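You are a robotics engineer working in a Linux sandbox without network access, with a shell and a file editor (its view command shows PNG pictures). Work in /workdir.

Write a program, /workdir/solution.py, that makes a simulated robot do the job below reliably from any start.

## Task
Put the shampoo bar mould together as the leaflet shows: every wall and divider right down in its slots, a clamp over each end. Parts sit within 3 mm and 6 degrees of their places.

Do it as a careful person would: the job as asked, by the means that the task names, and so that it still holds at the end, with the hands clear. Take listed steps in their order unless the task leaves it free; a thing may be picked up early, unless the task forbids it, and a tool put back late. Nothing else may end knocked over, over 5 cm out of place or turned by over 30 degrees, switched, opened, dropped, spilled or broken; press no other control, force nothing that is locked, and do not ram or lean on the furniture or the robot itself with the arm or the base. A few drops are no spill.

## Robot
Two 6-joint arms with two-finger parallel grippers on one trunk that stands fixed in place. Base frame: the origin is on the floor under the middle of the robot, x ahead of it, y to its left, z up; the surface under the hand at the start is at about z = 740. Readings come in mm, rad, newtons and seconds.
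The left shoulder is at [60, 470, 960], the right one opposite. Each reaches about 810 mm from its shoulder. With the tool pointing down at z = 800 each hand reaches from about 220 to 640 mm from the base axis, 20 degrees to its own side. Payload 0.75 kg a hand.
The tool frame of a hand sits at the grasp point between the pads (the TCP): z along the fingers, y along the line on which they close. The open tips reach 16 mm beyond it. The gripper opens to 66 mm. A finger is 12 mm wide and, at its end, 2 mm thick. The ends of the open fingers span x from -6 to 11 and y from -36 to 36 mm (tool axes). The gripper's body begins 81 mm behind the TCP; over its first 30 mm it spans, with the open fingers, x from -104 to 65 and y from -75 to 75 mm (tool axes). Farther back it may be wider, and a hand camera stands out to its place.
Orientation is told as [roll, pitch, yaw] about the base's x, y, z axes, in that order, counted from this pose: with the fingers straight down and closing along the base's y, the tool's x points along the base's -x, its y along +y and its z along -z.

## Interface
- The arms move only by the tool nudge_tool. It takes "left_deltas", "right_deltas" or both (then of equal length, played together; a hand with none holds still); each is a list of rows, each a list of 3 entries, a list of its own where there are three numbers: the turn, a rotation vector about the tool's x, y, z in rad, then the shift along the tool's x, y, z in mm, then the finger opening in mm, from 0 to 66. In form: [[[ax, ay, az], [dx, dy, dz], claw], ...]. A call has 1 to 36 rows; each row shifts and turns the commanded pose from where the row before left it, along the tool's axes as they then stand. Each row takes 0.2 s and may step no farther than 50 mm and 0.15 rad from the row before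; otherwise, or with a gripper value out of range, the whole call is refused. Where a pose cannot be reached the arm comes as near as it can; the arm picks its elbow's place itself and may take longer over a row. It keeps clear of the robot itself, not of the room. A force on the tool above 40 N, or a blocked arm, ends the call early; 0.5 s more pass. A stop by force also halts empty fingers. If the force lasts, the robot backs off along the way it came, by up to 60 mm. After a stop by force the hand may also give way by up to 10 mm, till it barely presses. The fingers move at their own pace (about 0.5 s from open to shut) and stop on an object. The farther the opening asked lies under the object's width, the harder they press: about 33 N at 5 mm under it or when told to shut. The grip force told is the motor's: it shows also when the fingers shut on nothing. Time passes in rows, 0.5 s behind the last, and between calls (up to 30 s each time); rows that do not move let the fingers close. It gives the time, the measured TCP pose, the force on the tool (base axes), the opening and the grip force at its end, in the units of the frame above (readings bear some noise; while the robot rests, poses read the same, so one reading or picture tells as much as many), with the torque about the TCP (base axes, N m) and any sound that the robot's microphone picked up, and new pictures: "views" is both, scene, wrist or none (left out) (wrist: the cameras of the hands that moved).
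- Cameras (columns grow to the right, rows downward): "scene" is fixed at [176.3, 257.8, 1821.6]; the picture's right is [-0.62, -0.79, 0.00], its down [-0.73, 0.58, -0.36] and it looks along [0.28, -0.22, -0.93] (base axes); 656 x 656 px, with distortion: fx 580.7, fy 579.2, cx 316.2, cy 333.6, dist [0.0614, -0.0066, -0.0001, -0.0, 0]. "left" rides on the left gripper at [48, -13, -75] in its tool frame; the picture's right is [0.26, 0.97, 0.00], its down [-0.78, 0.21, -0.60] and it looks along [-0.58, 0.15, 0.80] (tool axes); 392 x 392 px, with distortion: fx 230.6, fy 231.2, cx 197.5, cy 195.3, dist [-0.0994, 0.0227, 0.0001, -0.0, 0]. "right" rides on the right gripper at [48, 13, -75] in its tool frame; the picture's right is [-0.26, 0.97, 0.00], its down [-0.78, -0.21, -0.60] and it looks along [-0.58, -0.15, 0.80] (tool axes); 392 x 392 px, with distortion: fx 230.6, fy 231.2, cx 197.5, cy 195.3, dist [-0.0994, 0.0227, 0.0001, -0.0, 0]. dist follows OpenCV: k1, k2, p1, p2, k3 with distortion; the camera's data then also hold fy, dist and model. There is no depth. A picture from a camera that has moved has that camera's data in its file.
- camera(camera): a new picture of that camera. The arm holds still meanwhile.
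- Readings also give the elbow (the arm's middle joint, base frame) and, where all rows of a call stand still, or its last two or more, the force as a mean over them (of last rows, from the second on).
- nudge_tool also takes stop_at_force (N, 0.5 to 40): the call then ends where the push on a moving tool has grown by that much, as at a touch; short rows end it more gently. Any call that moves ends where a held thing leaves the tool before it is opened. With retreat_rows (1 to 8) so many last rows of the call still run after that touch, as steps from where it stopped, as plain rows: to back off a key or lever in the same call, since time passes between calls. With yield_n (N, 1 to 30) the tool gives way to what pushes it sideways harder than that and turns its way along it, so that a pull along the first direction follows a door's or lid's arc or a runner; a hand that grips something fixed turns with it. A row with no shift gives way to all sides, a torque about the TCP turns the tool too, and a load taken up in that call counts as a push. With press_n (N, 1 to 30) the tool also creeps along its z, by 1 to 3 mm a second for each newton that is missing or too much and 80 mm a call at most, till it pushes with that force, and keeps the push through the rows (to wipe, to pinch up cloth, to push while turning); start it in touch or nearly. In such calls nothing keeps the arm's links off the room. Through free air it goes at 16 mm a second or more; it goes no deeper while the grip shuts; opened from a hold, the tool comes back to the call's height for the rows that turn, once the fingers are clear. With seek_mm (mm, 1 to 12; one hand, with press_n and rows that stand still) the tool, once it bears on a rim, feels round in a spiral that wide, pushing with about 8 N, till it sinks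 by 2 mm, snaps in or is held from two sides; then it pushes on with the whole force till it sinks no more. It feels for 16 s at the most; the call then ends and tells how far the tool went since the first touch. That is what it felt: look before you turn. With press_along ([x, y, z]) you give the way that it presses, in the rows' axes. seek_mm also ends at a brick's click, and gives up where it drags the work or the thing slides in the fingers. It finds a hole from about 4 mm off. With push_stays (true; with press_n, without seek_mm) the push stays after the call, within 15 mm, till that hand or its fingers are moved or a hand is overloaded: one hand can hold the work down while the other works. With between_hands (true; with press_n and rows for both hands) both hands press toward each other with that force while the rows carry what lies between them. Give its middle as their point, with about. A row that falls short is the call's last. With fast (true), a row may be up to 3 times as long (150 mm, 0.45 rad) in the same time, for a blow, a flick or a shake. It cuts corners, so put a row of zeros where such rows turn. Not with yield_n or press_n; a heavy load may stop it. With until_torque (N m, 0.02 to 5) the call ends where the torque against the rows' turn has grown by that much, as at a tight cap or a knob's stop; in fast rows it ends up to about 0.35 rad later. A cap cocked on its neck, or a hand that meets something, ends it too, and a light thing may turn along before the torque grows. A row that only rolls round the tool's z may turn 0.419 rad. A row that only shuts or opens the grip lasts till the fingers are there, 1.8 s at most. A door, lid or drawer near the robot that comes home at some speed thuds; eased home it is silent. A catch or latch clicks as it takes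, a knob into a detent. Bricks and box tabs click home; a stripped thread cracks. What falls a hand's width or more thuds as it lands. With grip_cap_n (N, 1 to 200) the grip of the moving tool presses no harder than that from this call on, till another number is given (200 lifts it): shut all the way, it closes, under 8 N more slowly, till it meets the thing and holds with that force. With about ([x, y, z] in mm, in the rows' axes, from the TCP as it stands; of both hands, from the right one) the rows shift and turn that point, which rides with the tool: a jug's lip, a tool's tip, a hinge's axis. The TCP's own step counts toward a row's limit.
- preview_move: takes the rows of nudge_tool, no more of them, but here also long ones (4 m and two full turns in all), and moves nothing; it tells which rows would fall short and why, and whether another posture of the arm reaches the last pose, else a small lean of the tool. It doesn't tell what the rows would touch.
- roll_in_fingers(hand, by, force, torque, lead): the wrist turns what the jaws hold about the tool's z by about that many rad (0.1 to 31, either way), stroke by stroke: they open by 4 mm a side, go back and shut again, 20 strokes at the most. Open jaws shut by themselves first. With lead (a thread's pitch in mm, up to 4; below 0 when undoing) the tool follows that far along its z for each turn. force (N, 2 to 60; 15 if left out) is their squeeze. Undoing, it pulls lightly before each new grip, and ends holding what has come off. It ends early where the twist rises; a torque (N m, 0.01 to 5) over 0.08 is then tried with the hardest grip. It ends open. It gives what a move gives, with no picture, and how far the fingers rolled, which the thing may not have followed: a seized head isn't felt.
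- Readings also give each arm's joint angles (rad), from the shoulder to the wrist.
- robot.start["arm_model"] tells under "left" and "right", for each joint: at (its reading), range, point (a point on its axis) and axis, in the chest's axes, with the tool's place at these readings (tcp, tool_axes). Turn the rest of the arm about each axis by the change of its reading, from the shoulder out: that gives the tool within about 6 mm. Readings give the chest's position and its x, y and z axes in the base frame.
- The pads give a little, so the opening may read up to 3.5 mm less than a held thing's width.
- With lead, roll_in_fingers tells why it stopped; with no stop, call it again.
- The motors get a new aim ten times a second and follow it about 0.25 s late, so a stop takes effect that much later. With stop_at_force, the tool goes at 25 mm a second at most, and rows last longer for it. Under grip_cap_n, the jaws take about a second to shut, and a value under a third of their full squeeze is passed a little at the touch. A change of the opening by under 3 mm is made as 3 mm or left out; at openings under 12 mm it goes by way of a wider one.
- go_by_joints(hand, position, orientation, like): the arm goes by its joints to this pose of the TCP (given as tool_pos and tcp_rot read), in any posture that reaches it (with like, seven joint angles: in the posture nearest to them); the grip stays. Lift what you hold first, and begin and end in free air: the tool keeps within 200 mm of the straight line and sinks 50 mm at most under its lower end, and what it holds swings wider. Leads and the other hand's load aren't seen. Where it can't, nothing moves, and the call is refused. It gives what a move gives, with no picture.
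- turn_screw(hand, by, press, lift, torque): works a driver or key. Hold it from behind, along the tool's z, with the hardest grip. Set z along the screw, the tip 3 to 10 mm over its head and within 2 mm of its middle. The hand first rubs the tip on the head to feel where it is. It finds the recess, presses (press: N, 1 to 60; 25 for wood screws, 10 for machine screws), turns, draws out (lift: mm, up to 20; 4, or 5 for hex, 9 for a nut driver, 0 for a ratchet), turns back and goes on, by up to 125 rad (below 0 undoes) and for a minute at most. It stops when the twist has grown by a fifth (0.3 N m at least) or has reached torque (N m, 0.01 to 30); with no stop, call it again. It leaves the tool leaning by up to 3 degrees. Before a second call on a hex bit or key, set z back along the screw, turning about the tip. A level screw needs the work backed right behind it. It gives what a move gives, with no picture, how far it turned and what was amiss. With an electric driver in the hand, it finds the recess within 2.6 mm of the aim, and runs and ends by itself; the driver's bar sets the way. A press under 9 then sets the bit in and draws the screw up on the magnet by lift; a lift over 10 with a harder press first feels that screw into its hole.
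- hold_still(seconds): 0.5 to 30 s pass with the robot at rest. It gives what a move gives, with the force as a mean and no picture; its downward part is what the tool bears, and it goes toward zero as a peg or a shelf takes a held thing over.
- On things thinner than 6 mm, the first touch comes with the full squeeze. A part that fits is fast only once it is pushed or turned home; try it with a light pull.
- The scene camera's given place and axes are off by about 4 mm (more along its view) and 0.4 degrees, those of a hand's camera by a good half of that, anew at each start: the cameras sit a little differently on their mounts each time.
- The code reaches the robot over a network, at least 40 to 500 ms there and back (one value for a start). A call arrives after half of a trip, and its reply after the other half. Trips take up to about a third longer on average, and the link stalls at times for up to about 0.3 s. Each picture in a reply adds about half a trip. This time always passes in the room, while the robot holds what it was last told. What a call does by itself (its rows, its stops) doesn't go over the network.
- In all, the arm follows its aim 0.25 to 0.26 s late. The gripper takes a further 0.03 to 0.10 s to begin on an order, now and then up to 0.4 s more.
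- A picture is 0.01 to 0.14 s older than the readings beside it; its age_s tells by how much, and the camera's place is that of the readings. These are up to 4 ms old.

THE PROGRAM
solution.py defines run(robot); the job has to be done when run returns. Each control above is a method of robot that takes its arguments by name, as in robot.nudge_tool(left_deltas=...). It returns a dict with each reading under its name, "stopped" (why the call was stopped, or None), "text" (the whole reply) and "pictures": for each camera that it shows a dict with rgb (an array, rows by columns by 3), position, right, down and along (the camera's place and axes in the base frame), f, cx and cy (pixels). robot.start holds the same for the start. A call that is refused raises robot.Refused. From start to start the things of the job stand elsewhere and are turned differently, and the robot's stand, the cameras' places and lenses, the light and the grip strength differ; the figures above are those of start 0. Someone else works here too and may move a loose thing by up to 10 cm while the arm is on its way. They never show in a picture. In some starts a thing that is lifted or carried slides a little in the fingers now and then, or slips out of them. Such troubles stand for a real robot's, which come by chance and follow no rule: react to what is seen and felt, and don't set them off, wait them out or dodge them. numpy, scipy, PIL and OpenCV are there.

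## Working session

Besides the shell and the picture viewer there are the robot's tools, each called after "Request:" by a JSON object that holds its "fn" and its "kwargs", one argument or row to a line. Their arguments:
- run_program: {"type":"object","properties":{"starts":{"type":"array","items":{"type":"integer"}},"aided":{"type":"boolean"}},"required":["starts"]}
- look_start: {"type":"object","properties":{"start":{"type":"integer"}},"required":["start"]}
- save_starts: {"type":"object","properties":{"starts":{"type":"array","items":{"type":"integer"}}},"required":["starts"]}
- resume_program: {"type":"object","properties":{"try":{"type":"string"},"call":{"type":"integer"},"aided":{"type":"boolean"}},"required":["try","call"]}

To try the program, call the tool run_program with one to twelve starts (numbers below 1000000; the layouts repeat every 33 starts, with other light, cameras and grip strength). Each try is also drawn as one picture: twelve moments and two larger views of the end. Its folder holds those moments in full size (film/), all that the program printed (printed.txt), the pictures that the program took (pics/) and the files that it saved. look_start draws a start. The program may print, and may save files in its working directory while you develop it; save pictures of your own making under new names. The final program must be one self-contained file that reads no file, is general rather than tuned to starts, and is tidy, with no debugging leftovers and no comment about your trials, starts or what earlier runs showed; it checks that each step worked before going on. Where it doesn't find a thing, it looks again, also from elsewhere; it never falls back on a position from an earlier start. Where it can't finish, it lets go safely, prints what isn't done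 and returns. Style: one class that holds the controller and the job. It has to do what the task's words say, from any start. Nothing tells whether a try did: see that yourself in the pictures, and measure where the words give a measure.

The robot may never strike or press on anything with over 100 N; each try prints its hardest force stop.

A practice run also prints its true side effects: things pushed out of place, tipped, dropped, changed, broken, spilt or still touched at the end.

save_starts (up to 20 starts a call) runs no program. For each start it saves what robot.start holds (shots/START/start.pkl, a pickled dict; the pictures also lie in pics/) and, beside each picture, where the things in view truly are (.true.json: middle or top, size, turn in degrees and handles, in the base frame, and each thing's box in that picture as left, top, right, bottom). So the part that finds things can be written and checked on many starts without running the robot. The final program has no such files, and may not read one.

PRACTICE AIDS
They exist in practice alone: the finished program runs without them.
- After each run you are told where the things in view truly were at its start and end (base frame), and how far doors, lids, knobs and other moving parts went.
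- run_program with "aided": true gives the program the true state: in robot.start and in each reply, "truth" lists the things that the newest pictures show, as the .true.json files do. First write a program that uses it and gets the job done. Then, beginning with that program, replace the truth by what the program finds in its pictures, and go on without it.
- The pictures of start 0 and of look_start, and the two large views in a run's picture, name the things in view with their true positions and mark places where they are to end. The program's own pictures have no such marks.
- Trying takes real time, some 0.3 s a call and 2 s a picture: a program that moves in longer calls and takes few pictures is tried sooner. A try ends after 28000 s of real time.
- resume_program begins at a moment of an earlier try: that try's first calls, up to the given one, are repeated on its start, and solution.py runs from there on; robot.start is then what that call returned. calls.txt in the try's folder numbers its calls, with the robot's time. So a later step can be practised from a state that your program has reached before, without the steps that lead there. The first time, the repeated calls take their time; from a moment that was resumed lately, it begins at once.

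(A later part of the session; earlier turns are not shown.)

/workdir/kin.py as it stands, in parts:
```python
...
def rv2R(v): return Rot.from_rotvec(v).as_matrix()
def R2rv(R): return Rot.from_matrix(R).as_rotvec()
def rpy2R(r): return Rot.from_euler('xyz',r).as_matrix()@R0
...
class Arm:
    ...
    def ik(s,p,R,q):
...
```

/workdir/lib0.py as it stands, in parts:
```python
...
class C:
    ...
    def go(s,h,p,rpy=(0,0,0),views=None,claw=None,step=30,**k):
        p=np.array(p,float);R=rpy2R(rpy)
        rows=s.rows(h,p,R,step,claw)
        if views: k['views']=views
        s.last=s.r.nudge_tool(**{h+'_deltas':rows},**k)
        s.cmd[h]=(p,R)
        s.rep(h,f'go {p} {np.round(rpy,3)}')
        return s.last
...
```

View /workdir/v/a.png

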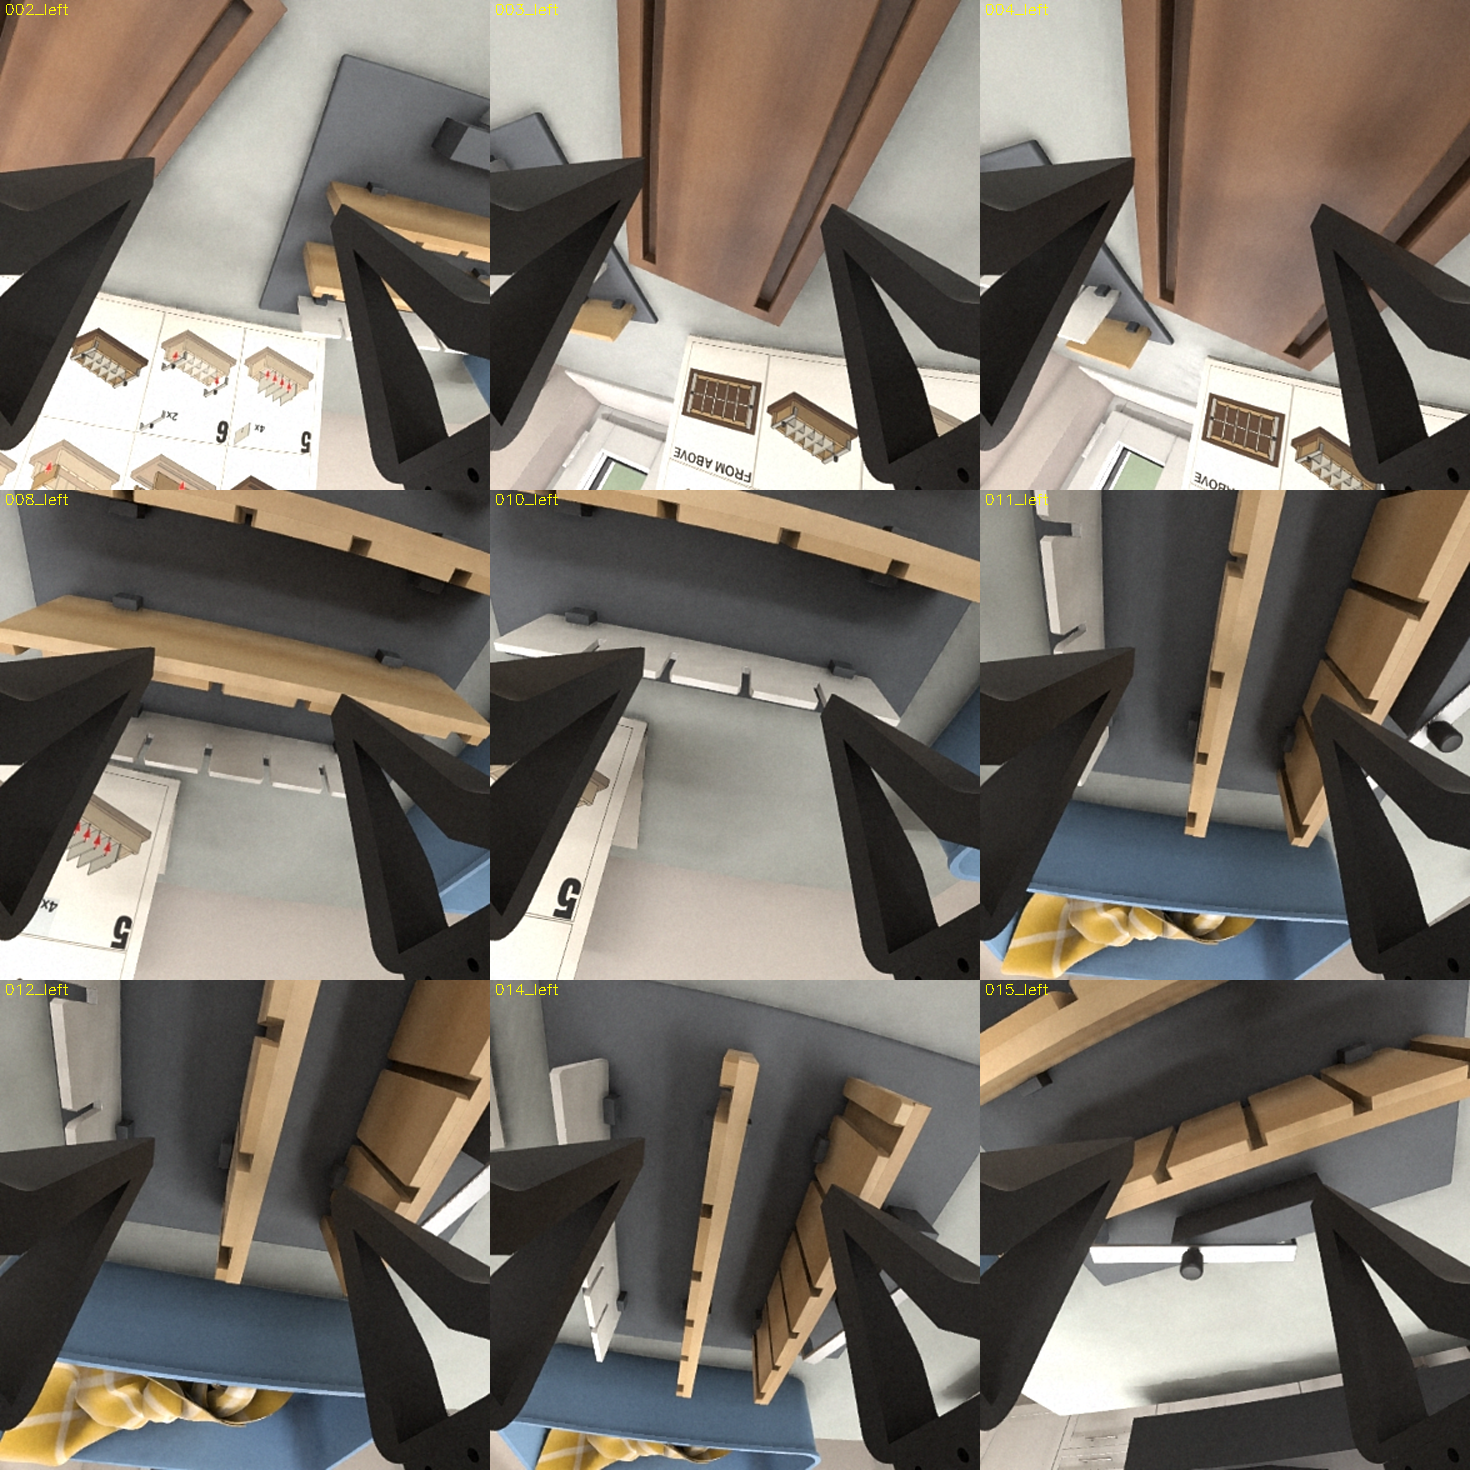

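View /workdir/v/b.png

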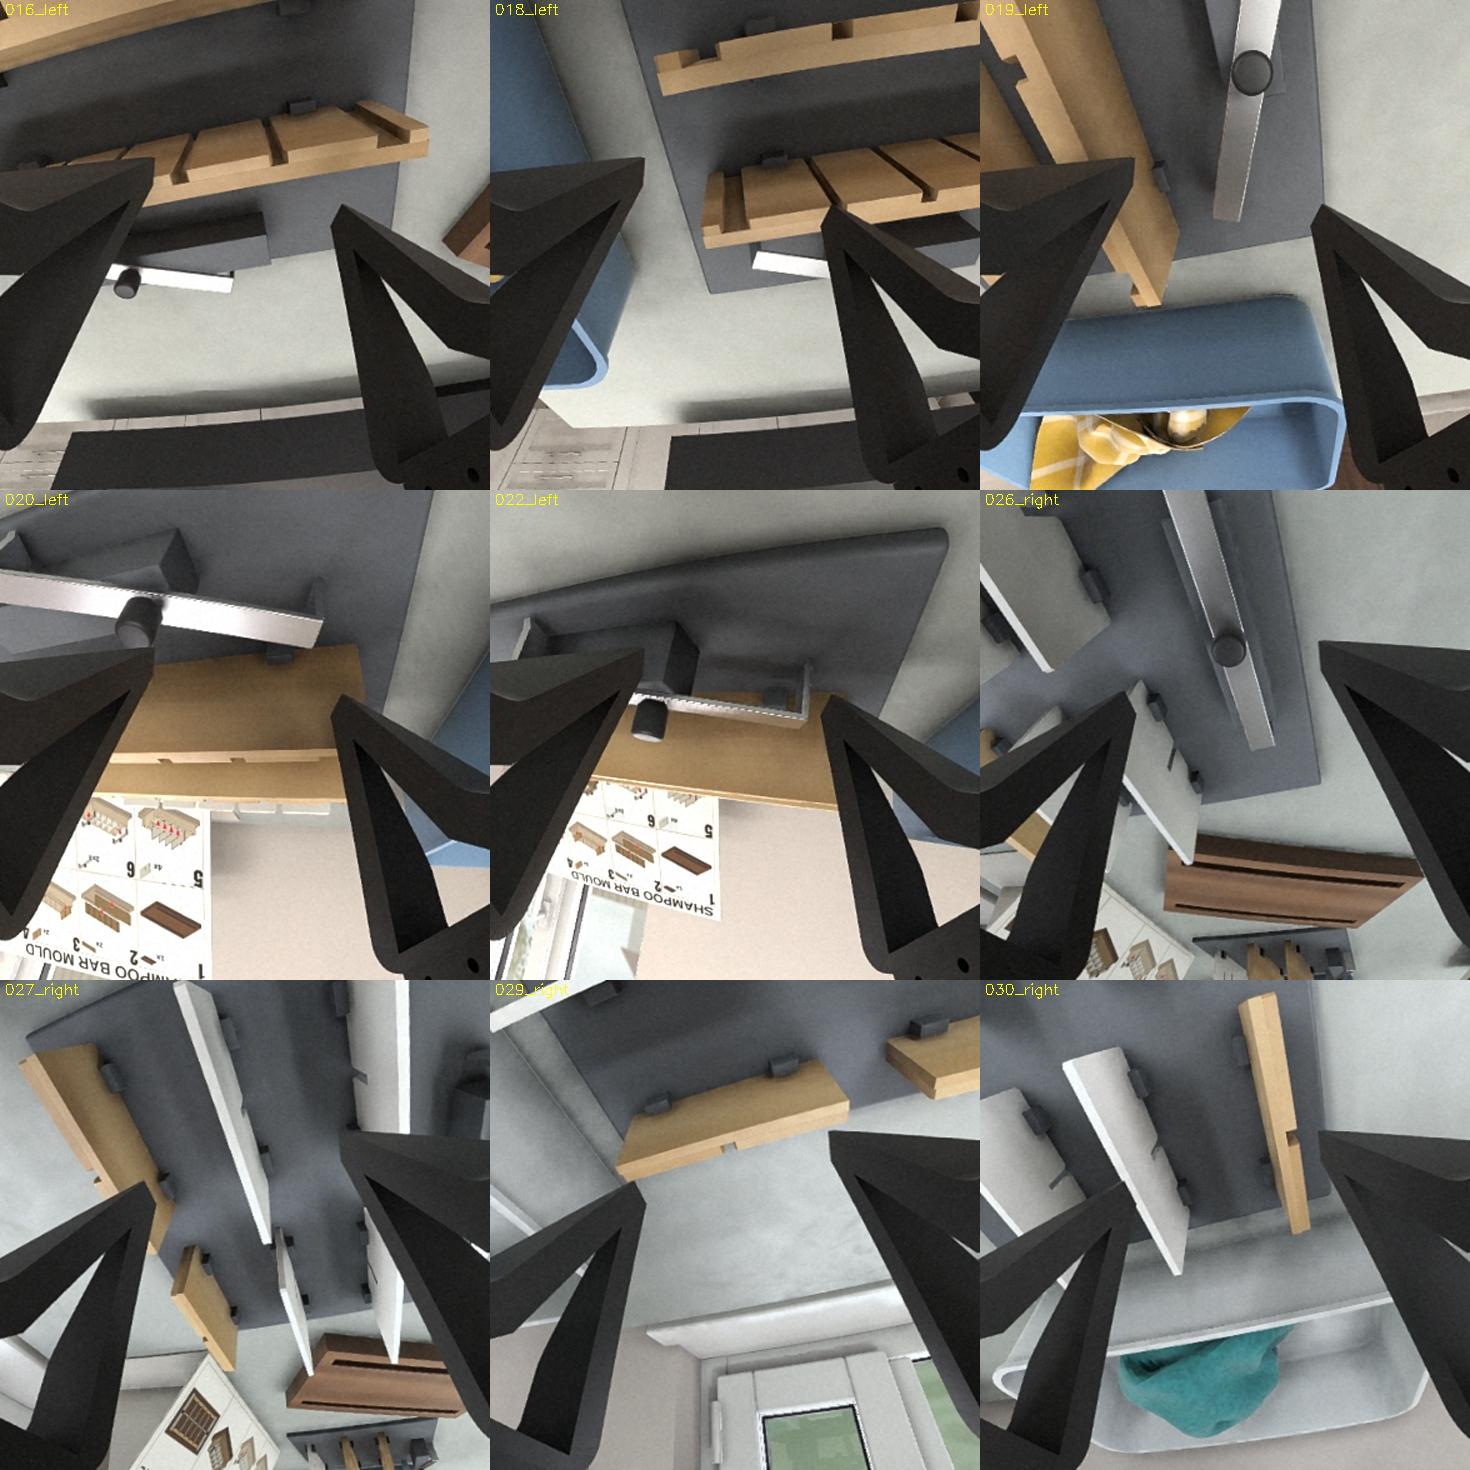

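```bash
cd /workdir; cat > an1.py <<'E'
from kin import *
import pickle
np.set_printoptions(precision=1,suppress=True,linewidth=170)
st=pickle.load(open('shots/0/start.pkl','rb'));rec=pickle.load(open('runs/005_start0/rec.pkl','rb'))
arms={h:Arm(st,h) for h in('left','right')}
prev={h:arms[h].q0 for h in arms}
def qs(h,l,cmd):
    a=arms[h]; q=np.array(l[h+'_joint angles'])[J]
    qm,_=a.ik(np.array(l[h+'_tool_pos']),rpy2R(l[h+'_tcp_rot']),q)
    qc,e=a.ik(cmd[0],cmd[1],q); return qm,qc
for i,(h,cmd,l) in enumerate(rec[:23]):
    if h=='left' and i>10: continue
    qm,qc=qs(h,l,cmd)
    print(h[0],'dq',(qm-prev[h])*1000,'cmd-meas',(qc-qm)*1000,l[h+'_contact_force']); prev[h]=qm
# offset
L=rec[23:]
Rs=np.mean([R2rv(rpy2R(l['left_tcp_rot'])@c[1].T) for h,c,l in L],0);Ro=rv2R(Rs)
to=np.mean([np.array(l['left_tool_pos'])-Ro@c[0] for h,c,l in L],0)
for h,c,l in L:
    qm,qc=qs(h,l,(Ro@c[0]+to,Ro@c[1]))
    print(c[0],'dq',(qm-prev[h])*1000,'cmd-meas',(qc-qm)*1000); prev[h]=qm
E
python3 an1.py | awk 'NR<45 || NR>68'
```

```text
l dq [-267.6  399.9  -72.8    3.4 -338.8 -263.7] cmd-meas [ -2.3   0.4   8.2  -2.4 -11.9  -3.7] [-2.9, 1.3, 0.8]
l dq [  27.8  161.6  -78.7  313.9 -203.7 -609.7] cmd-meas [ 2.1  5.2 -4.   0.2 -6.6 -3. ] [-10.2, 7.6, 1.8]
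l dq [  88.9   11.5  154.2   25.5 -285.5   -8.6] cmd-meas [  1.8   1.4  21.9   1.6 -20.2  -5.5] [1.0, -1.5, 3.4]
l dq [   0.5 -115.2  -74.5  -50.1  213.3   82.7] cmd-meas [  1.3 -29.8   2.8  -5.3  -5.3   5.2] [1.2, -1.6, -5.8]
l dq [-507.1 -296.   426.4 -276.    97.4  135.6] cmd-meas [ -0.3 -22.4  10.8 -16.   -2.6   8.5] [11.5, -2.8, -4.0]
l dq [ -34.9  320.9 -390.    -4.5   58.   -27.4] cmd-meas [ -5.2   0.3  -0.7 -11.6  -2.6  -4. ] [-11.3, 1.8, 0.1]
l dq [ -64.6  231.2 -430.9    1.3  202.1  -62.5] cmd-meas [ -4.1  -5.8   8.6 -13.   -8.2  -4.8] [-16.6, 1.9, -0.1]
l dq [   7.6 -195.3  409.8    3.1 -196.3 1564.7] cmd-meas [  1.7 -32.9  15.8 -15.3  -7.3  13.6] [15.3, -1.7, -3.1]
l dq [-96.6  -2.3  36.7   1.1 -33.3 -88.6] cmd-meas [  0.2 -31.5  16.8 -16.4 -10.7   4. ] [13.9, -0.8, -3.1]
l dq [ 286.5   64.6 -163.7   -1.7   74.2  275.6] cmd-meas [ -1.3   0.9   0.1 -14.7  -1.7  13.5] [-13.5, 4.7, 0.2]
l dq [-108.3 -255.8  464.3   -3.8 -189.4  921. ] cmd-meas [ -4.8 -24.4   8.3 -11.4  -4.4  10.8] [12.0, -3.7, -2.7]
r dq [-411.1  348.2    8.1    5.3 -359.9 -405.6] cmd-meas [  0.6   5.9 -13.   -5.7  -3.6  -0.5] [-10.1, -5.8, -0.4]
r dq [   31.     24.9   200.     -0.2  -240.1 -1539.2] cmd-meas [  2.4   2.3  12.6  -6.8 -10.8   2.1] [-1.2, -0.1, 2.8]
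r dq [-230.3  279.1 -561.1   -1.5  293.  -227.3] cmd-meas [ -2.3   2.9 -11.1  -5.3   1.3  -5.8] [-13.7, -3.9, -0.1]
r dq [ -15.6   92.7 -163.   -46.  -117.  1561. ] cmd-meas [  3.5  -0.1  -4.  -12.7  -8.3  10.3] [-17.0, -3.6, 1.3]
r dq [  -2.2  103.8 -212.1   50.   290.5 1548.5] cmd-meas [-2.8 -5.1  4.8 -7.8 -2.   6.1] [4.7, 1.9, 1.4]
r dq [  357.1  -456.7   691.8    -3.8  -218.5 -1200.6] cmd-meas [  0.6 -24.    8.1  -4.2  -2.1  -2.9] [12.4, 8.2, -1.8]
[430.  60. 880.] dq [  513.1   -21.9   -98.    266.8   -41.9 -3152.8] cmd-meas [ -1.9  13.9 -11.9   6.1   8.2  -7.7]
[430.  60. 880.] dq [ 0.1  1.7 -3.  -0.2  1.2  0.5] cmd-meas [-2.  12.1 -8.9  6.3  7.1 -8.2]
[432.  60. 880.] dq [-0.7  3.6 -8.3  1.9  6.2 -3.5] cmd-meas [-3.7 13.7 -9.3  4.   5.  -6. ]
[434.  60. 880.] dq [ -0.5   7.4 -11.2  -0.6   3.7   0.7] cmd-meas [-5.5 11.5 -7.   4.3  5.3 -7.9]
[436.  60. 880.] dq [-3.6  4.2 -6.8  0.1  3.4 -2.9] cmd-meas [-4.3 12.5 -9.1  3.9  6.1 -6.2]
[438.  60. 880.] dq [ -3.1   5.4 -11.   -0.5   6.2  -1.3] cmd-meas [-3.6 12.4 -7.1  4.1  4.1 -6.1]
[440.  60. 880.] dq [-2.5  1.2 -4.8 -0.8  1.4  0.4] cmd-meas [ -3.4  16.4 -11.3   4.6   6.9  -7.6]
[442.  60. 880.] dq [ -1.6   9.  -14.1   1.9   6.5  -3.2] cmd-meas [-4.1 12.7 -6.3  2.4  4.7 -5.5]
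[440.  60. 880.] dq [-0.1  0.2 -0.4 -0.   0.2 -0.1] cmd-meas [-1.6  7.2  3.2  2.7  0.2 -4.3]
[438.  60. 880.] dq [-0.1 -0.7  7.3 -0.4 -4.1  1. ] cmd-meas [ 0.8  2.6  4.9  3.4  0.1 -4.2]
[436.  60. 880.] dq [ 0.2  0.2  6.1  0.5 -2.1 -0.8] cmd-meas [ 2.9 -2.8  7.7  3.3 -2.  -2.2]
[434.  60. 880.] dq [ 2.  -0.4 11.8 -0.1 -4.8  0.7] cmd-meas [ 3.3 -7.7  4.8  3.7 -1.4 -1.7]
[432.  60. 880.] dq [ 2.9  0.4  8.2 -0.7 -3.9  0.2] cmd-meas [  2.7 -13.2   5.5   4.7  -1.7  -0.7]
[430.  60. 880.] dq [ 1.2 -2.1  8.8  4.4 -3.7 -1.3] cmd-meas [  3.9 -16.2   5.5   0.5  -2.1   1.9]
[428.  60. 880.] dq [ 1.7 -4.4  6.9  0.3 -2.6 -0.1] cmd-meas [  4.6 -16.9   7.3   0.5  -3.6   3.3]
[426.  60. 880.] dq [ 2.4 -4.5  6.2  0.  -2.3  1.9] cmd-meas [  4.6 -17.6   9.7   0.8  -5.3   2.7]
[424.  60. 880.] dq [ 3.9 -4.6 10.6  0.8 -6.2 -0. ] cmd-meas [  3.1 -18.    7.7   0.3  -3.1   4.1]
[422.  60. 880.] dq [ 2.6 -6.9  9.2 -1.3 -5.4  2.3] cmd-meas [  2.9 -16.1   7.    1.9  -1.6   3.2]
[420.  60. 880.] dq [ 1.3 -5.5  9.6 -0.2 -2.4  0.8] cmd-meas [  4.1 -15.6   5.9   2.4  -3.2   3.7]
[418.  60. 880.] dq [ 4.  -5.5  9.7  0.3 -5.1  2.7] cmd-meas [  2.6 -15.1   4.6   2.4  -2.    2.5]
[420.  60. 880.] dq [ 0.  -1.   1.6  0.9 -2.4 -1. ] cmd-meas [ 0.2 -9.2 -5.4  1.2  4.3  2.1]
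[422.  60. 880.] dq [-0.1  0.1 -1.6 -0.3  1.5  0.4] cmd-meas [ -2.2  -4.2 -12.2   1.2   6.7   0.3]
[424.  60. 880.] dq [ -2.4   0.3 -11.7   1.1   5.2  -1.6] cmd-meas [-2.2  0.5 -9.  -0.2  5.5  0.6]
[426.  60. 880.] dq [ -1.2   0.  -11.1   0.2   6.4   0.3] cmd-meas [-3.4  5.6 -6.4 -0.7  3.1 -1.1]
[428.  60. 880.] dq [-3.5 -0.1 -7.   0.6  3.5 -0.9] cmd-meas [-2.3 10.7 -8.1 -1.5  3.6 -1.5]
[430.  60. 880.] dq [-2.1  2.9 -8.  -1.6  2.  -0.5] cmd-meas [-2.6 13.  -8.7 -0.2  5.6 -2.3]
[430.  60. 880.] dq [-0.1  0.2 -0.4 -0.   0.2 -0.1] cmd-meas [-2.5 12.7 -8.4 -0.2  5.5 -2.2]
[430.  60. 880.] dq [-0.4 -0.3  0.6 -0.  -0.4  0.5] cmd-meas [-2.2 -8.8  7.5 -0.3 -3.9 -1.5]
[430.  60. 882.] dq [-0.2 -0.3  0.2 -0.   0.2 -0.1] cmd-meas [ -2.1 -11.1   4.6  -1.2   1.1   0.4]
[430.  60. 884.] dq [-0.2 -0.8  0.7 -0.8  1.9  0.6] cmd-meas [ -1.9 -13.    1.2  -1.3   4.3   1.5]
[430.  60. 886.] dq [ 0.  -0.3  0.2  0.   3.4 -0.3] cmd-meas [ -1.9 -15.4  -1.8  -2.2   6.1   3.6]
[430.  60. 888.] dq [ 0.1 -2.6  2.2  0.9  3.8  0.3] cmd-meas [ -2.  -15.5  -6.7  -4.    7.5   5. ]
[430.  60. 890.] dq [ 0.5 -1.3 -3.1 -1.6  6.   2.7] cmd-meas [ -2.5 -16.7  -6.5  -3.3   6.7   4. ]
[430.  60. 892.] dq [-0.7 -3.3 -0.8  0.7  6.4  1.4] cmd-meas [ -1.8 -16.   -8.5  -4.9   5.5   4.3]
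[430.  60. 890.] dq [ 0.3 -0.9 -2.  -0.5  2.8  1.3] cmd-meas [ -2.1 -12.5  -3.6  -3.5  -2.5   1.3]
[430.  60. 888.] dq [ 0.  -0.2  0.4 -1.  -3.7 -0.2] cmd-meas [-2.1 -9.7 -1.2 -1.7 -4.  -0.2]
[430.  60. 886.] dq [ 0.1 -1.1  1.  -0.1 -6.6  0.9] cmd-meas [-2.2 -5.9  0.6 -0.6 -2.7 -2.8]
[430.  60. 884.] dq [-0.7  1.3 -2.7  1.  -2.9 -3.8] cmd-meas [-1.4 -4.5  6.  -0.7 -5.  -0.8]
[430.  60. 882.] dq [ 0.2 -1.   1.8 -0.4 -6.6  1.1] cmd-meas [-1.6 -0.7  6.9  0.6 -3.6 -3.6]
[430.  60. 880.] dq [ 0.3 -0.4  2.7 -0.7 -5.7 -0.5] cmd-meas [-1.9  2.4  6.8  2.1 -3.1 -4.8]
[430.  60. 878.] dq [ 0.1  1.5 -2.   1.  -0.9 -2.7] cmd-meas [-1.9  3.6 11.4  2.1 -7.3 -3.9]
[430.  60. 876.] dq [ -0.5  -1.6   8.7   2.9 -10.4  -4.6] cmd-meas [-1.4  8.   5.2  0.1 -2.  -1.1]
[430.  60. 874.] dq [ 0.   0.   2.1  0.5 -5.1 -1.3] cmd-meas [-1.4 10.8  5.6  0.5 -2.  -1.5]
[430.  60. 872.] dq [-0.6  0.6  0.7  1.1 -2.9 -1.9] cmd-meas [-0.8 13.   7.4  0.4 -4.1 -1.4]
[430.  60. 870.] dq [-0.1  4.7  0.1  0.1 -2.7 -0.9] cmd-meas [-0.7 11.2  9.7  1.3 -6.5 -2.3]
[430.  60. 868.] dq [ 0.   2.4  1.   0.6 -3.3 -1.1] cmd-meas [-0.7 11.7 11.1  1.6 -8.3 -2.9]
[430.  60. 870.] dq [ 0.1  0.2  0.8  0.2 -1.  -0.2] cmd-meas [-0.8  8.6  8.   0.5 -2.2 -0.9]
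[430.  60. 872.] dq [ 0.  -0.5  1.4 -0.2  0.   0.1] cmd-meas [-0.9  6.2  4.1 -0.2  2.8  0.7]
[430.  60. 874.] dq [ 0.3  0.4  0.3 -0.5  3.3  1.2] cmd-meas [-1.2  2.9  1.4 -0.7  4.7  1.3]
[430.  60. 876.] dq [-0.4 -0.5  0.7  1.2  3.6 -1.5] cmd-meas [-0.8  0.6 -1.9 -2.9  6.2  4.5]
[430.  60. 878.] dq [ 0.4 -0.  -0.9 -0.4  7.2  1.1] cmd-meas [-1.2 -2.2 -3.5 -3.5  4.   5.2]
[430.  60. 880.] dq [ 0.2  0.5 -0.6 -2.1  6.3  4.6] cmd-meas [-1.4 -5.4 -5.4 -2.4  2.9  2.3]
[431.   58.9 885.1] dq [-1.  -1.1  0.6 -1.9 -1.4  6.9] cmd-meas [  0.9 -17.6  -0.3  -0.6  -7.4   5.8]
[440.4  67.6 874.4] dq [-43.6   3.8  -6.1  53.1  -2.1 -78.2] cmd-meas [ 0.8 12.7 -6.2  3.8  1.8 -3.8]
[411.4  58.2 870. ] dq [ 56.6 -22.8  85.8  -4.5 -54.9  31.6] cmd-meas [  1.8 -16.5   9.8  -5.   -8.5   3.4]
[433.3  68.3 879. ] dq [-13.3   0.4 -34.6 -81.    4.3  62.5] cmd-meas [-3.  -9.9 -8.7 -4.1  5.  -0.9]
[437.2  60.8 874.1] dq [-18.1  24.2 -54.3  62.5  40.9 -54.6] cmd-meas [-3.6 13.4 -9.   9.6  7.  -7.2]
[421.9  58.3 878.7] dq [ 39.2  -8.3  22.6 -47.5   0.8  71.5] cmd-meas [ -0.5 -18.6  10.6  -5.8  -4.6   3.2]
[424.8  59.  886.3] dq [  1.7 -38.9  39.8 -25.1 -58.7  49.4] cmd-meas [  5.  -16.    7.4  -6.4  -5.3   1.3]
[440.8  66.3 882.1] dq [ -45.3   55.1 -115.9   27.8  137.5  -29.1] cmd-meas [ 1.5 14.1 -9.6 -1.3  3.8  3.7]
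[444.4  70.5 882.9] dq [-25.    1.9   7.2  48.6 -17.7 -92.4] cmd-meas [-1.3  1.4  8.9  4.7 -6.  -7.8]
[419.7  63.2 883.4] dq [  60.   -59.7  123.6  -31.6 -102.5    9.3] cmd-meas [ -1.6 -15.8   9.8  -4.2  -8.3   4.6]
[426.5  50.6 893.9] dq [   0.6   23.4 -109.5    1.6  110.2   37.9] cmd-meas [  1.5  15.5 -12.4  -0.7   5.6   6.4]
[442.7  70.6 885.1] dq [-78.2  27.6  -9.8  65.2  10.3 -75.4] cmd-meas [ 6.7 10.2  1.4  0.2 -4.9 -1.5]
[438.   55.1 894.6] dq [ 47.8  -0.6  -0.7 -26.7 -18.8  57.1] cmd-meas [ 0.6 -6.8 -3.9 -1.7 -8.3  3.5]
[430.4  76.  881.5] dq [-23.1 -16.   75.9  -3.3 -36.4 -90. ] cmd-meas [ -0.1 -18.7  10.4  -2.   -7.   -0.2]
[419.8  65.  884.6] dq [ 61.6 -45.6  53.4 -76.1 -76.1 173.5] cmd-meas [  0.7 -14.7   8.4  -7.5  -7.7   7.4]
[427.7  72.6 876.5] dq [-50.3  20.6 -30.9  60.3  54.4 -92.6] cmd-meas [ 2.5 12.2 -6.1  1.9 -0.1  0.3]
[431.3  55.3 869.3] dq [ 19.6  52.4 -63.5  11.9  17.   10.7] cmd-meas [  2.2  16.4 -11.3   4.7   3.2   4. ]
[428.7  51.4 887. ] dq [  7.6 -12.2   0.5   2.9  -0.9  -0.9] cmd-meas [  2.5 -14.    1.3   7.1  -1.5  -1.5]
[412.   63.1 875.3] dq [ 18.  -43.1 101.  -34.2 -58.   15.6] cmd-meas [  2.1 -12.9   4.5  -1.5  -1.3  -0.5]
[435.6  53.9 891.4] dq [   0.3   35.2 -155.2  -49.5  113.3   77. ] cmd-meas [ 0.  14.1 -9.8 -3.3  3.1  4.3]
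[436.3  66.8 880.6] dq [ -57.9    4.2   36.9   95.4  -19.7 -171.7] cmd-meas [ 3.3  9.6  6.4  3.2 -3.1 -0.9]
[418.6  62.1 875.5] dq [ 34.2 -24.1 104.3   7.4 -97.3  23.1] cmd-meas [  2.6 -18.2  11.2   0.6  -8.2  12.3]
[432.9  70.6 879.9] dq [   0.7    3.8  -77.7 -108.6   82.5  126.3] cmd-meas [  2.5  16.  -10.8  -4.3   8.4   2.6]
[411.1  69.8 882.7] dq [ 15.8 -34.1  86.7  30.8 -45.4 -34.6] cmd-meas [  3.4 -18.   12.6   3.8  -8.9  -3.7]
[432.6  57.1 864.8] dq [ -5.3  52.6 -49.5  28.  -44.  -15.1] cmd-meas [ -2.6  12.6  -4.9   9.8 -10.1  -9.3]
[427.7  60.7 873.2] dq [ -6.3   0.6 -24.4  11.4  63.9 -74.8] cmd-meas [-4.8  7.6 -5.6  7.2  3.2 -8.8]
[432.4  59.2 870.5] dq [-25.   29.5 -42.3  50.   42.1 -11.7] cmd-meas [-1.3 12.5 -5.3  6.7  1.7 -2.9]
[425.8  58.1 894.5] dq [ 31.6 -38.1   6.9 -61.7   2.   37.1] cmd-meas [  1.1 -14.7   2.2  -8.4   8.9   6.8]
[443.2  67.3 888.5] dq [-28.9  15.  -45.9 -22.2  35.2  44.6] cmd-meas [ 0.  13.  -5.9 -4.   0.2  3.1]
[434.9  58.8 868.2] dq [  26.2   -1.7  113.5   15.9 -179.5  -35.1] cmd-meas [  2.1 -12.5  10.3  -0.3 -10.7  -1.8]
```

```bash
cd /workdir; cat > an2.py <<'E'
exec(open('an1.py').read().split('for i,(h,cmd,l)')[0])
np.set_printoptions(precision=2)
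L=rec[23:]
Rs=np.mean([R2rv(rpy2R(l['left_tcp_rot'])@c[1].T) for h,c,l in L],0);Ro=rv2R(Rs)
to=np.mean([np.array(l['left_tool_pos'])-Ro@c[0] for h,c,l in L],0)
def tq(h,l,qm):
    _,_,Jm=arms[h].fk(qm,True)
    return -(Jm[:3].T@np.array(l[h+'_contact_force'])/1000+Jm[3:].T@np.array(l[h+'_ft_torque']))
X=[];Y=[]
for h,c,l in L:
    qm,qc=qs(h,l,(Ro@c[0]+to,Ro@c[1])); X.append(qc-qm);Y.append(tq(h,l,qm))
X=np.array(X);Y=np.array(Y)
K=[]
for j in range(6):
    p=np.polyfit(X[:,j],Y[:,j],1);print(j,p,np.std(Y[:,j]-np.polyval(p,X[:,j])),Y[:,j].min(),Y[:,j].max());K.append(p[0])
for i,(h,cmd,l) in enumerate(rec[:23]):
    if h=='left' and i>10: continue
    qm,qc=qs(h,l,cmd); t=tq(h,l,qm)
    print(h[0],qm,t,(qc-qm-t/K)*1000)
E
python3 an2.py
cat lib0.py > solution.py; cat >> solution.py <<'E'
def run(robot):
    c=C(robot)
    def tr():
        print([(t['name'],t['centre'],t['yaw']) for t in c.last['truth'] if t['name'] in('mould base','parts board')])
    # base at 528,-18 yaw -89: push its far edge toward the robot
    c.go('left',[450,130,880],[-0.5,-0.5,0],claw=0)
    c.go('left',[618,40,830],[-0.6,-0.7,0],claw=0,views='both');tr()
    c.go('left',[620,40,758],[-0.6,-0.7,0],views='both',step=10);tr()
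    for x in (600,580,560,540,520,500):
        c.go('left',[x,40,757],[-0.6,-0.7,0],step=5,views='scene' if x%40==20 else None);tr()
    c.go('left',[520,40,850],[-0.6,-0.7,0])
    c.go('left',[400,200,900],[0,0,0])
    # right board at 555,-335: push its near edge
    c.go('right',[400,-240,900],[0,0,0],claw=0)
    c.go('right',[400,-240,762],[0,0,0],step=10)
    for x in (410,420,430,440):
        c.go('right',[x,-240,760],[0,0,0],step=5)
    c.go('right',[400,-240,900],[0,0,0],views='scene');tr()
E
```

```text
0 [51.66  0.02] 0.5083781839825907 -1.1017989146985425 1.08907777631828
1 [16.87 -0.35] 0.9495239511508761 -2.769131591625676 1.9449628150884883
2 [311.33   0.04] 1.0663740799981059 -3.628648828949863 3.6985165047009634
3 [11.21  0.05] 0.1543758274054237 -0.28143890286450873 0.43668110458177556
4 [-183.02    0.16] 1.3171619980163445 -2.071361346179491 2.677876320780592
5 [-2.52  0.02] 0.03779885247774349 -0.0673785716950431 0.09348306532787998
l [0.62 0.57 1.26 0.   1.31 0.62] [-0.33 -0.02 -0.87 -0.07 -0.87  0.02] [  4.11   1.63  11.05   3.66 -16.65   3.91]
l [0.65 0.74 1.18 0.32 1.11 0.01] [-0.87 -0.64 -3.4   0.25 -2.75  0.05] [ 18.9   43.34   6.92 -21.91 -21.59  17.96]
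l [ 0.73  0.75  1.33  0.34  0.83 -0.  ] [-0.23  2.    1.47 -0.15  0.28  0.04] [   6.31 -117.26   17.15   15.22  -18.72   10.91]
l [0.74 0.63 1.26 0.29 1.04 0.08] [-0.04 -2.88 -1.17  0.1   0.34 -0.03] [  2.15 141.03   6.52 -14.42  -3.47  -7.75]
l [0.23 0.34 1.68 0.02 1.14 0.22] [ 0.03 -0.73  3.01 -0.14  2.54 -0.05] [-0.86 21.16  1.13 -3.15 11.31 -9.99]
l [0.19 0.66 1.29 0.01 1.19 0.19] [-0.17 -0.95 -3.28 -0.18 -2.03 -0.06] [ -1.96  56.88   9.85   4.72 -13.74 -26.28]
l [0.13 0.89 0.86 0.01 1.4  0.13] [-0.17 -1.71 -4.07 -0.15 -3.14 -0.01] [ -0.76  95.72  21.73  -0.07 -25.41  -7.08]
l [0.14 0.69 1.27 0.02 1.2  1.69] [0.18 0.21 3.92 0.16 3.   0.06] [ -1.83 -45.6    3.19 -29.49   9.1   36.78]
l [0.04 0.69 1.31 0.02 1.17 1.6 ] [-0.03  0.01  3.44  0.01  2.54 -0.05] [  0.81 -32.08   5.72 -16.89   3.15 -17.81]
l [0.33 0.76 1.15 0.02 1.24 1.88] [ 0.02 -1.35 -3.93  0.   -2.6   0.01] [ -1.61  80.7   12.7  -14.93 -15.9   18.33]
l [0.22 0.5  1.61 0.01 1.05 2.8 ] [-0.43  0.09  3.56 -0.2   2.33 -0.  ] [  3.57 -29.94  -3.11   6.61   8.36  10.69]
r [0.46 0.46 1.46 0.01 1.23 0.46] [ 0.26 -1.11 -3.85  0.22 -2.53  0.03] [ -4.54  71.43  -0.65 -25.29 -17.4   10.6 ]
r [ 0.5   0.48  1.66  0.01  0.99 -1.07] [-0.3   1.2   0.4   0.01 -0.13  0.08] [  8.08 -68.67  11.38  -7.9  -11.45  34.17]
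r [ 0.27  0.76  1.1   0.    1.28 -1.3 ] [ 0.07 -1.47 -3.95  0.08 -2.67  0.01] [ -3.67  90.14   1.56 -12.82 -13.34  -1.22]
r [ 0.25  0.86  0.94 -0.04  1.17  0.26] [-0.26 -1.39 -4.37 -0.22 -3.58 -0.03] [  8.59  82.34  10.05   7.14 -27.86  -2.67]
r [0.25 0.96 0.73 0.01 1.46 1.81] [-0.39  1.22  1.45 -0.04  0.85 -0.  ] [  4.79 -77.46   0.17  -3.85   2.7    5.72]
r [0.6  0.5  1.42 0.   1.24 0.61] [ 0.17 -0.04  3.79  0.08  2.76 -0.01] [ -2.62 -21.43  -4.04 -11.44  12.98  -7.52]
```

Request:
{"fn": "run_program", "kwargs": {
  "starts": [4],
  "aided": true
}}

```text
start 4: the program ran to its end; ended at 32 s after 18 calls; force stops 0; side effects: none; picture: runs/006_start4/film.png
truly, at the start (base frame, mm): mould base middle [528.0, -18.0, 752.0], turned -89.0 degrees; mould side middle [514.0, 278.0, 780.0], turned -90.0 degrees; mould end middle [655.0, -263.0, 774.0], turned -90.0 degrees; mould clamp middle [370.0, -357.0, 763.0], turned -61.0 degrees; mould side middle [579.0, 278.0, 780.0], turned -90.0 degrees; mould end middle [655.0, -407.0, 774.0], turned -90.0 degrees; mould clamp middle [367.0, 263.0, 763.0], turned 66.0 degrees; long divider middle [649.0, 278.0, 774.0], turned -90.0 degrees; short divider middle [520.0, -263.0, 780.0], turned -90.0 degrees; short divider middle [520.0, -407.0, 780.0], turned -90.0 degrees; short divider middle [585.0, -263.0, 780.0], turned -90.0 degrees; short divider middle [585.0, -407.0, 780.0], turned -90.0 degrees; parts board middle [555.0, -335.0, 759.0], turned -90.0 degrees; teal t-shirt middle [556.0, -618.0, 776.0], its own corners (two of the hem, then the upper outer ends) [[569.0, -700.0, 746.0], [552.0, -631.0, 745.0], [660.0, -571.0, 745.0], [481.0, -675.0, 745.0]], the middle of its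 top edge [581.0, -540.0, 750.0], 19% lying open; laundry tub middle [565.0, -626.0, 782.0], turned -90.0 degrees
truly, at the end (base frame, mm): mould base middle [476.0, -29.0, 752.0], turned -68.0 degrees; mould side middle [479.0, 286.0, 781.0], turned -98.0 degrees; mould end middle [670.0, -269.0, 774.0], turned -92.0 degrees; mould clamp middle [370.0, -357.0, 763.0], turned -61.0 degrees; mould side middle [552.0, 300.0, 780.0], turned -99.0 degrees; mould end middle [664.0, -413.0, 774.0], turned -92.0 degrees; mould clamp middle [362.0, 264.0, 763.0], turned 71.0 degrees; long divider middle [618.0, 266.0, 774.0], turned -98.0 degrees; short divider middle [535.0, -263.0, 780.0], turned -92.0 degrees; short divider middle [529.0, -407.0, 780.0], turned -92.0 degrees; short divider middle [600.0, -266.0, 780.0], turned -92.0 degrees; short divider middle [594.0, -410.0, 780.0], turned -92.0 degrees; parts board middle [518.0, 280.0, 759.0], turned -98.0 degrees; parts board middle [567.0, -337.0, 759.0], turned -92.0 degrees; leaflet middle [796.0, 59.0, 873.0], turned -90.0 degrees; laundry tub middle [565.0, 566.0, 782.0], turned -90.0 degrees
mould base', [520.0, -17.0, 752.0], -85.0), ('parts board', [549.0, 278.0, 759.0], -90.0), ('parts board', [555.0, -335.0, 759.0], -90.0)]
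11.6 left go [560.  40. 757.] [-0.6 -0.7  0. ] -> [580.8, 49.4, 772.2] [-0.632, -0.721, 0.046] F [8.2, -1.7, 1.3] w 0.0 24.6 None
[('mould base', [513.0, -17.0, 752.0], -82.0), ('parts board', [549.0, 278.0, 759.0], -90.0), ('parts board', [555.0, -335.0, 759.0], -90.0)]
13.1 left go [540.  40. 757.] [-0.6 -0.7  0. ] -> [565.0, 51.6, 774.7] [-0.63, -0.733, 0.045] F [9.6, -4.9, 2.2] w 0.0 25.0 None
[('mould base', [502.0, -19.0, 752.0], -78.0), ('parts board', [546.0, 278.0, 759.0], -91.0), ('parts board', [555.0, -335.0, 759.0], -90.0)]
14.5 left go [520.  40. 757.] [-0.6 -0.7  0. ] -> [548.7, 53.7, 776.4] [-0.64, -0.733, 0.061] F [13.8, -6.1, 4.0] w 0.0 24.6 None
[('mould base', [493.0, -22.0, 752.0], -74.0), ('parts board', [535.0, 280.0, 759.0], -93.0), ('parts board', [555.0, -335.0, 759.0], -90.0)]
16.0 left go [500.  40. 757.] [-0.6 -0.7  0. ] -> [533.4, 56.0, 777.4] [-0.646, -0.733, 0.078] F [15.0, -6.5, 4.3] w 0.0 24.4 None
[('mould base', [483.0, -25.0, 752.0], -71.0), ('parts board', [524.0, 281.0, 759.0], -96.0), ('parts board', [555.0, -335.0, 759.0], -90.0)]
17.8 left go [520.  40. 850.] [-0.6 -0.7  0. ] -> [514.4, 42.6, 833.1] [-0.6, -0.669, 0.005] F [1.2, -2.9, -4.5] w 0.0 24.9 None
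20.3 left go [400. 200. 900.] [0 0 0] -> [397.5, 200.9, 890.8] [-0.004, 0.018, -0.005] F [1.9, -2.1, -5.1] w 0.0 24.7 None
22.3 right go [ 400. -240.  900.] [0 0 0] -> [401.6, -241.4, 904.0] [0.0, -0.005, 0.003] F [0.4, -0.9, 2.9] w 0.0 25.2 None
25.7 right go [ 400. -240.  762.] [0 0 0] -> [403.9, -240.0, 766.2] [0.002, -0.007, 0.0] F [1.6, 0.2, 3.4] w 0.0 25.2 None
26.9 right go [ 410. -240.  760.] [0 0 0] -> [409.5, -240.4, 761.5] [0.0, -0.004, 0.002] F [-6.6, -4.9, 1.9] w 0.0 25.2 None
27.9 right go [ 420. -240.  760.] [0 0 0] -> [419.8, -240.3, 761.3] [0.0, -0.004, 0.004] F [-7.3, -3.8, 2.5] w 0.0 25.3 None
29.0 right go [ 430. -240.  760.] [0 0 0] -> [426.1, -237.9, 760.6] [-0.002, 0.003, 0.009] F [-9.7, -4.1, 3.2] w 0.0 25.4 None
30.0 right go [ 440. -240.  760.] [0 0 0] -> [436.2, -236.8, 761.4] [-0.002, 0.003, 0.011] F [-10.9, -4.7, 2.7] w 0.0 25.0 None
31.6 right go [ 400. -240.  900.] [0 0 0] -> [399.6, -241.8, 892.0] [-0.009, 0.017, -0.002] F [2.1, 0.5, -5.5] w 0.0 24.9 None
[('mould base', [476.0, -29.0, 752.0], -68.0), ('parts board', [518.0, 280.0, 759.0], -98.0), ('parts board', [567.0, -337.0, 759.0], -92.0)]
```

```bash
cd /workdir; head -12 runs/006_start4/printed.txt | cut -c1-200
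```

```text
2.4 left go [450. 130. 880.] [-0.5 -0.5  0. ] -> [450.8, 128.0, 886.1] [-0.508, -0.506, -0.007] F [1.1, 0.2, 2.6] w 0.0 24.8 None
4.6 left go [618.  40. 830.] [-0.6 -0.7  0. ] -> [613.8, 37.7, 830.3] [-0.609, -0.688, 0.003] F [-11.9, 7.0, 2.9] w 0.0 24.5 None
[('mould base', [528.0, -18.0, 752.0], -89.0), ('parts board', [549.0, 278.0, 759.0], -90.0), ('parts board', [555.0, -335.0, 759.0], -90.0)]
7.0 left go [620.  40. 758.] [-0.6 -0.7  0. ] -> [618.1, 32.6, 764.2] [-0.612, -0.704, -0.005] F [0.9, -0.4, 1.9] w 0.0 25.4 None
[('mould base', [528.0, -18.0, 752.0], -89.0), ('parts board', [549.0, 278.0, 759.0], -90.0), ('parts board', [555.0, -335.0, 759.0], -90.0)]
8.7 left go [600.  40. 757.] [-0.6 -0.7  0. ] -> [609.7, 41.5, 765.5] [-0.622, -0.714, 0.021] F [12.2, -5.1, -1.4] w 0.0 24.8 None
[('mould base', [526.0, -17.0, 752.0], -88.0), ('parts board', [549.0, 278.0, 759.0], -90.0), ('parts board', [555.0, -335.0, 759.0], -90.0)]
10.1 left go [580.  40. 757.] [-0.6 -0.7  0. ] -> [595.4, 46.0, 768.7] [-0.625, -0.717, 0.033] F [9.5, -2.8, -0.2] w 0.0 25.7 None
[('mould base', [520.0, -17.0, 752.0], -85.0), ('parts board', [549.0, 278.0, 759.0], -90.0), ('parts board', [555.0, -335.0, 759.0], -90.0)]
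11.6 left go [560.  40. 757.] [-0.6 -0.7  0. ] -> [580.8, 49.4, 772.2] [-0.632, -0.721, 0.046] F [8.2, -1.7, 1.3] w 0.0 24.6 None
[('mould base', [513.0, -17.0, 752.0], -82.0), ('parts board', [549.0, 278.0, 759.0], -90.0), ('parts board', [555.0, -335.0, 759.0], -90.0)]
13.1 left go [540.  40. 757.] [-0.6 -0.7  0. ] -> [565.0, 51.6, 774.7] [-0.63, -0.733, 0.045] F [9.6, -4.9, 2.2] w 0.0 25.0 None
```

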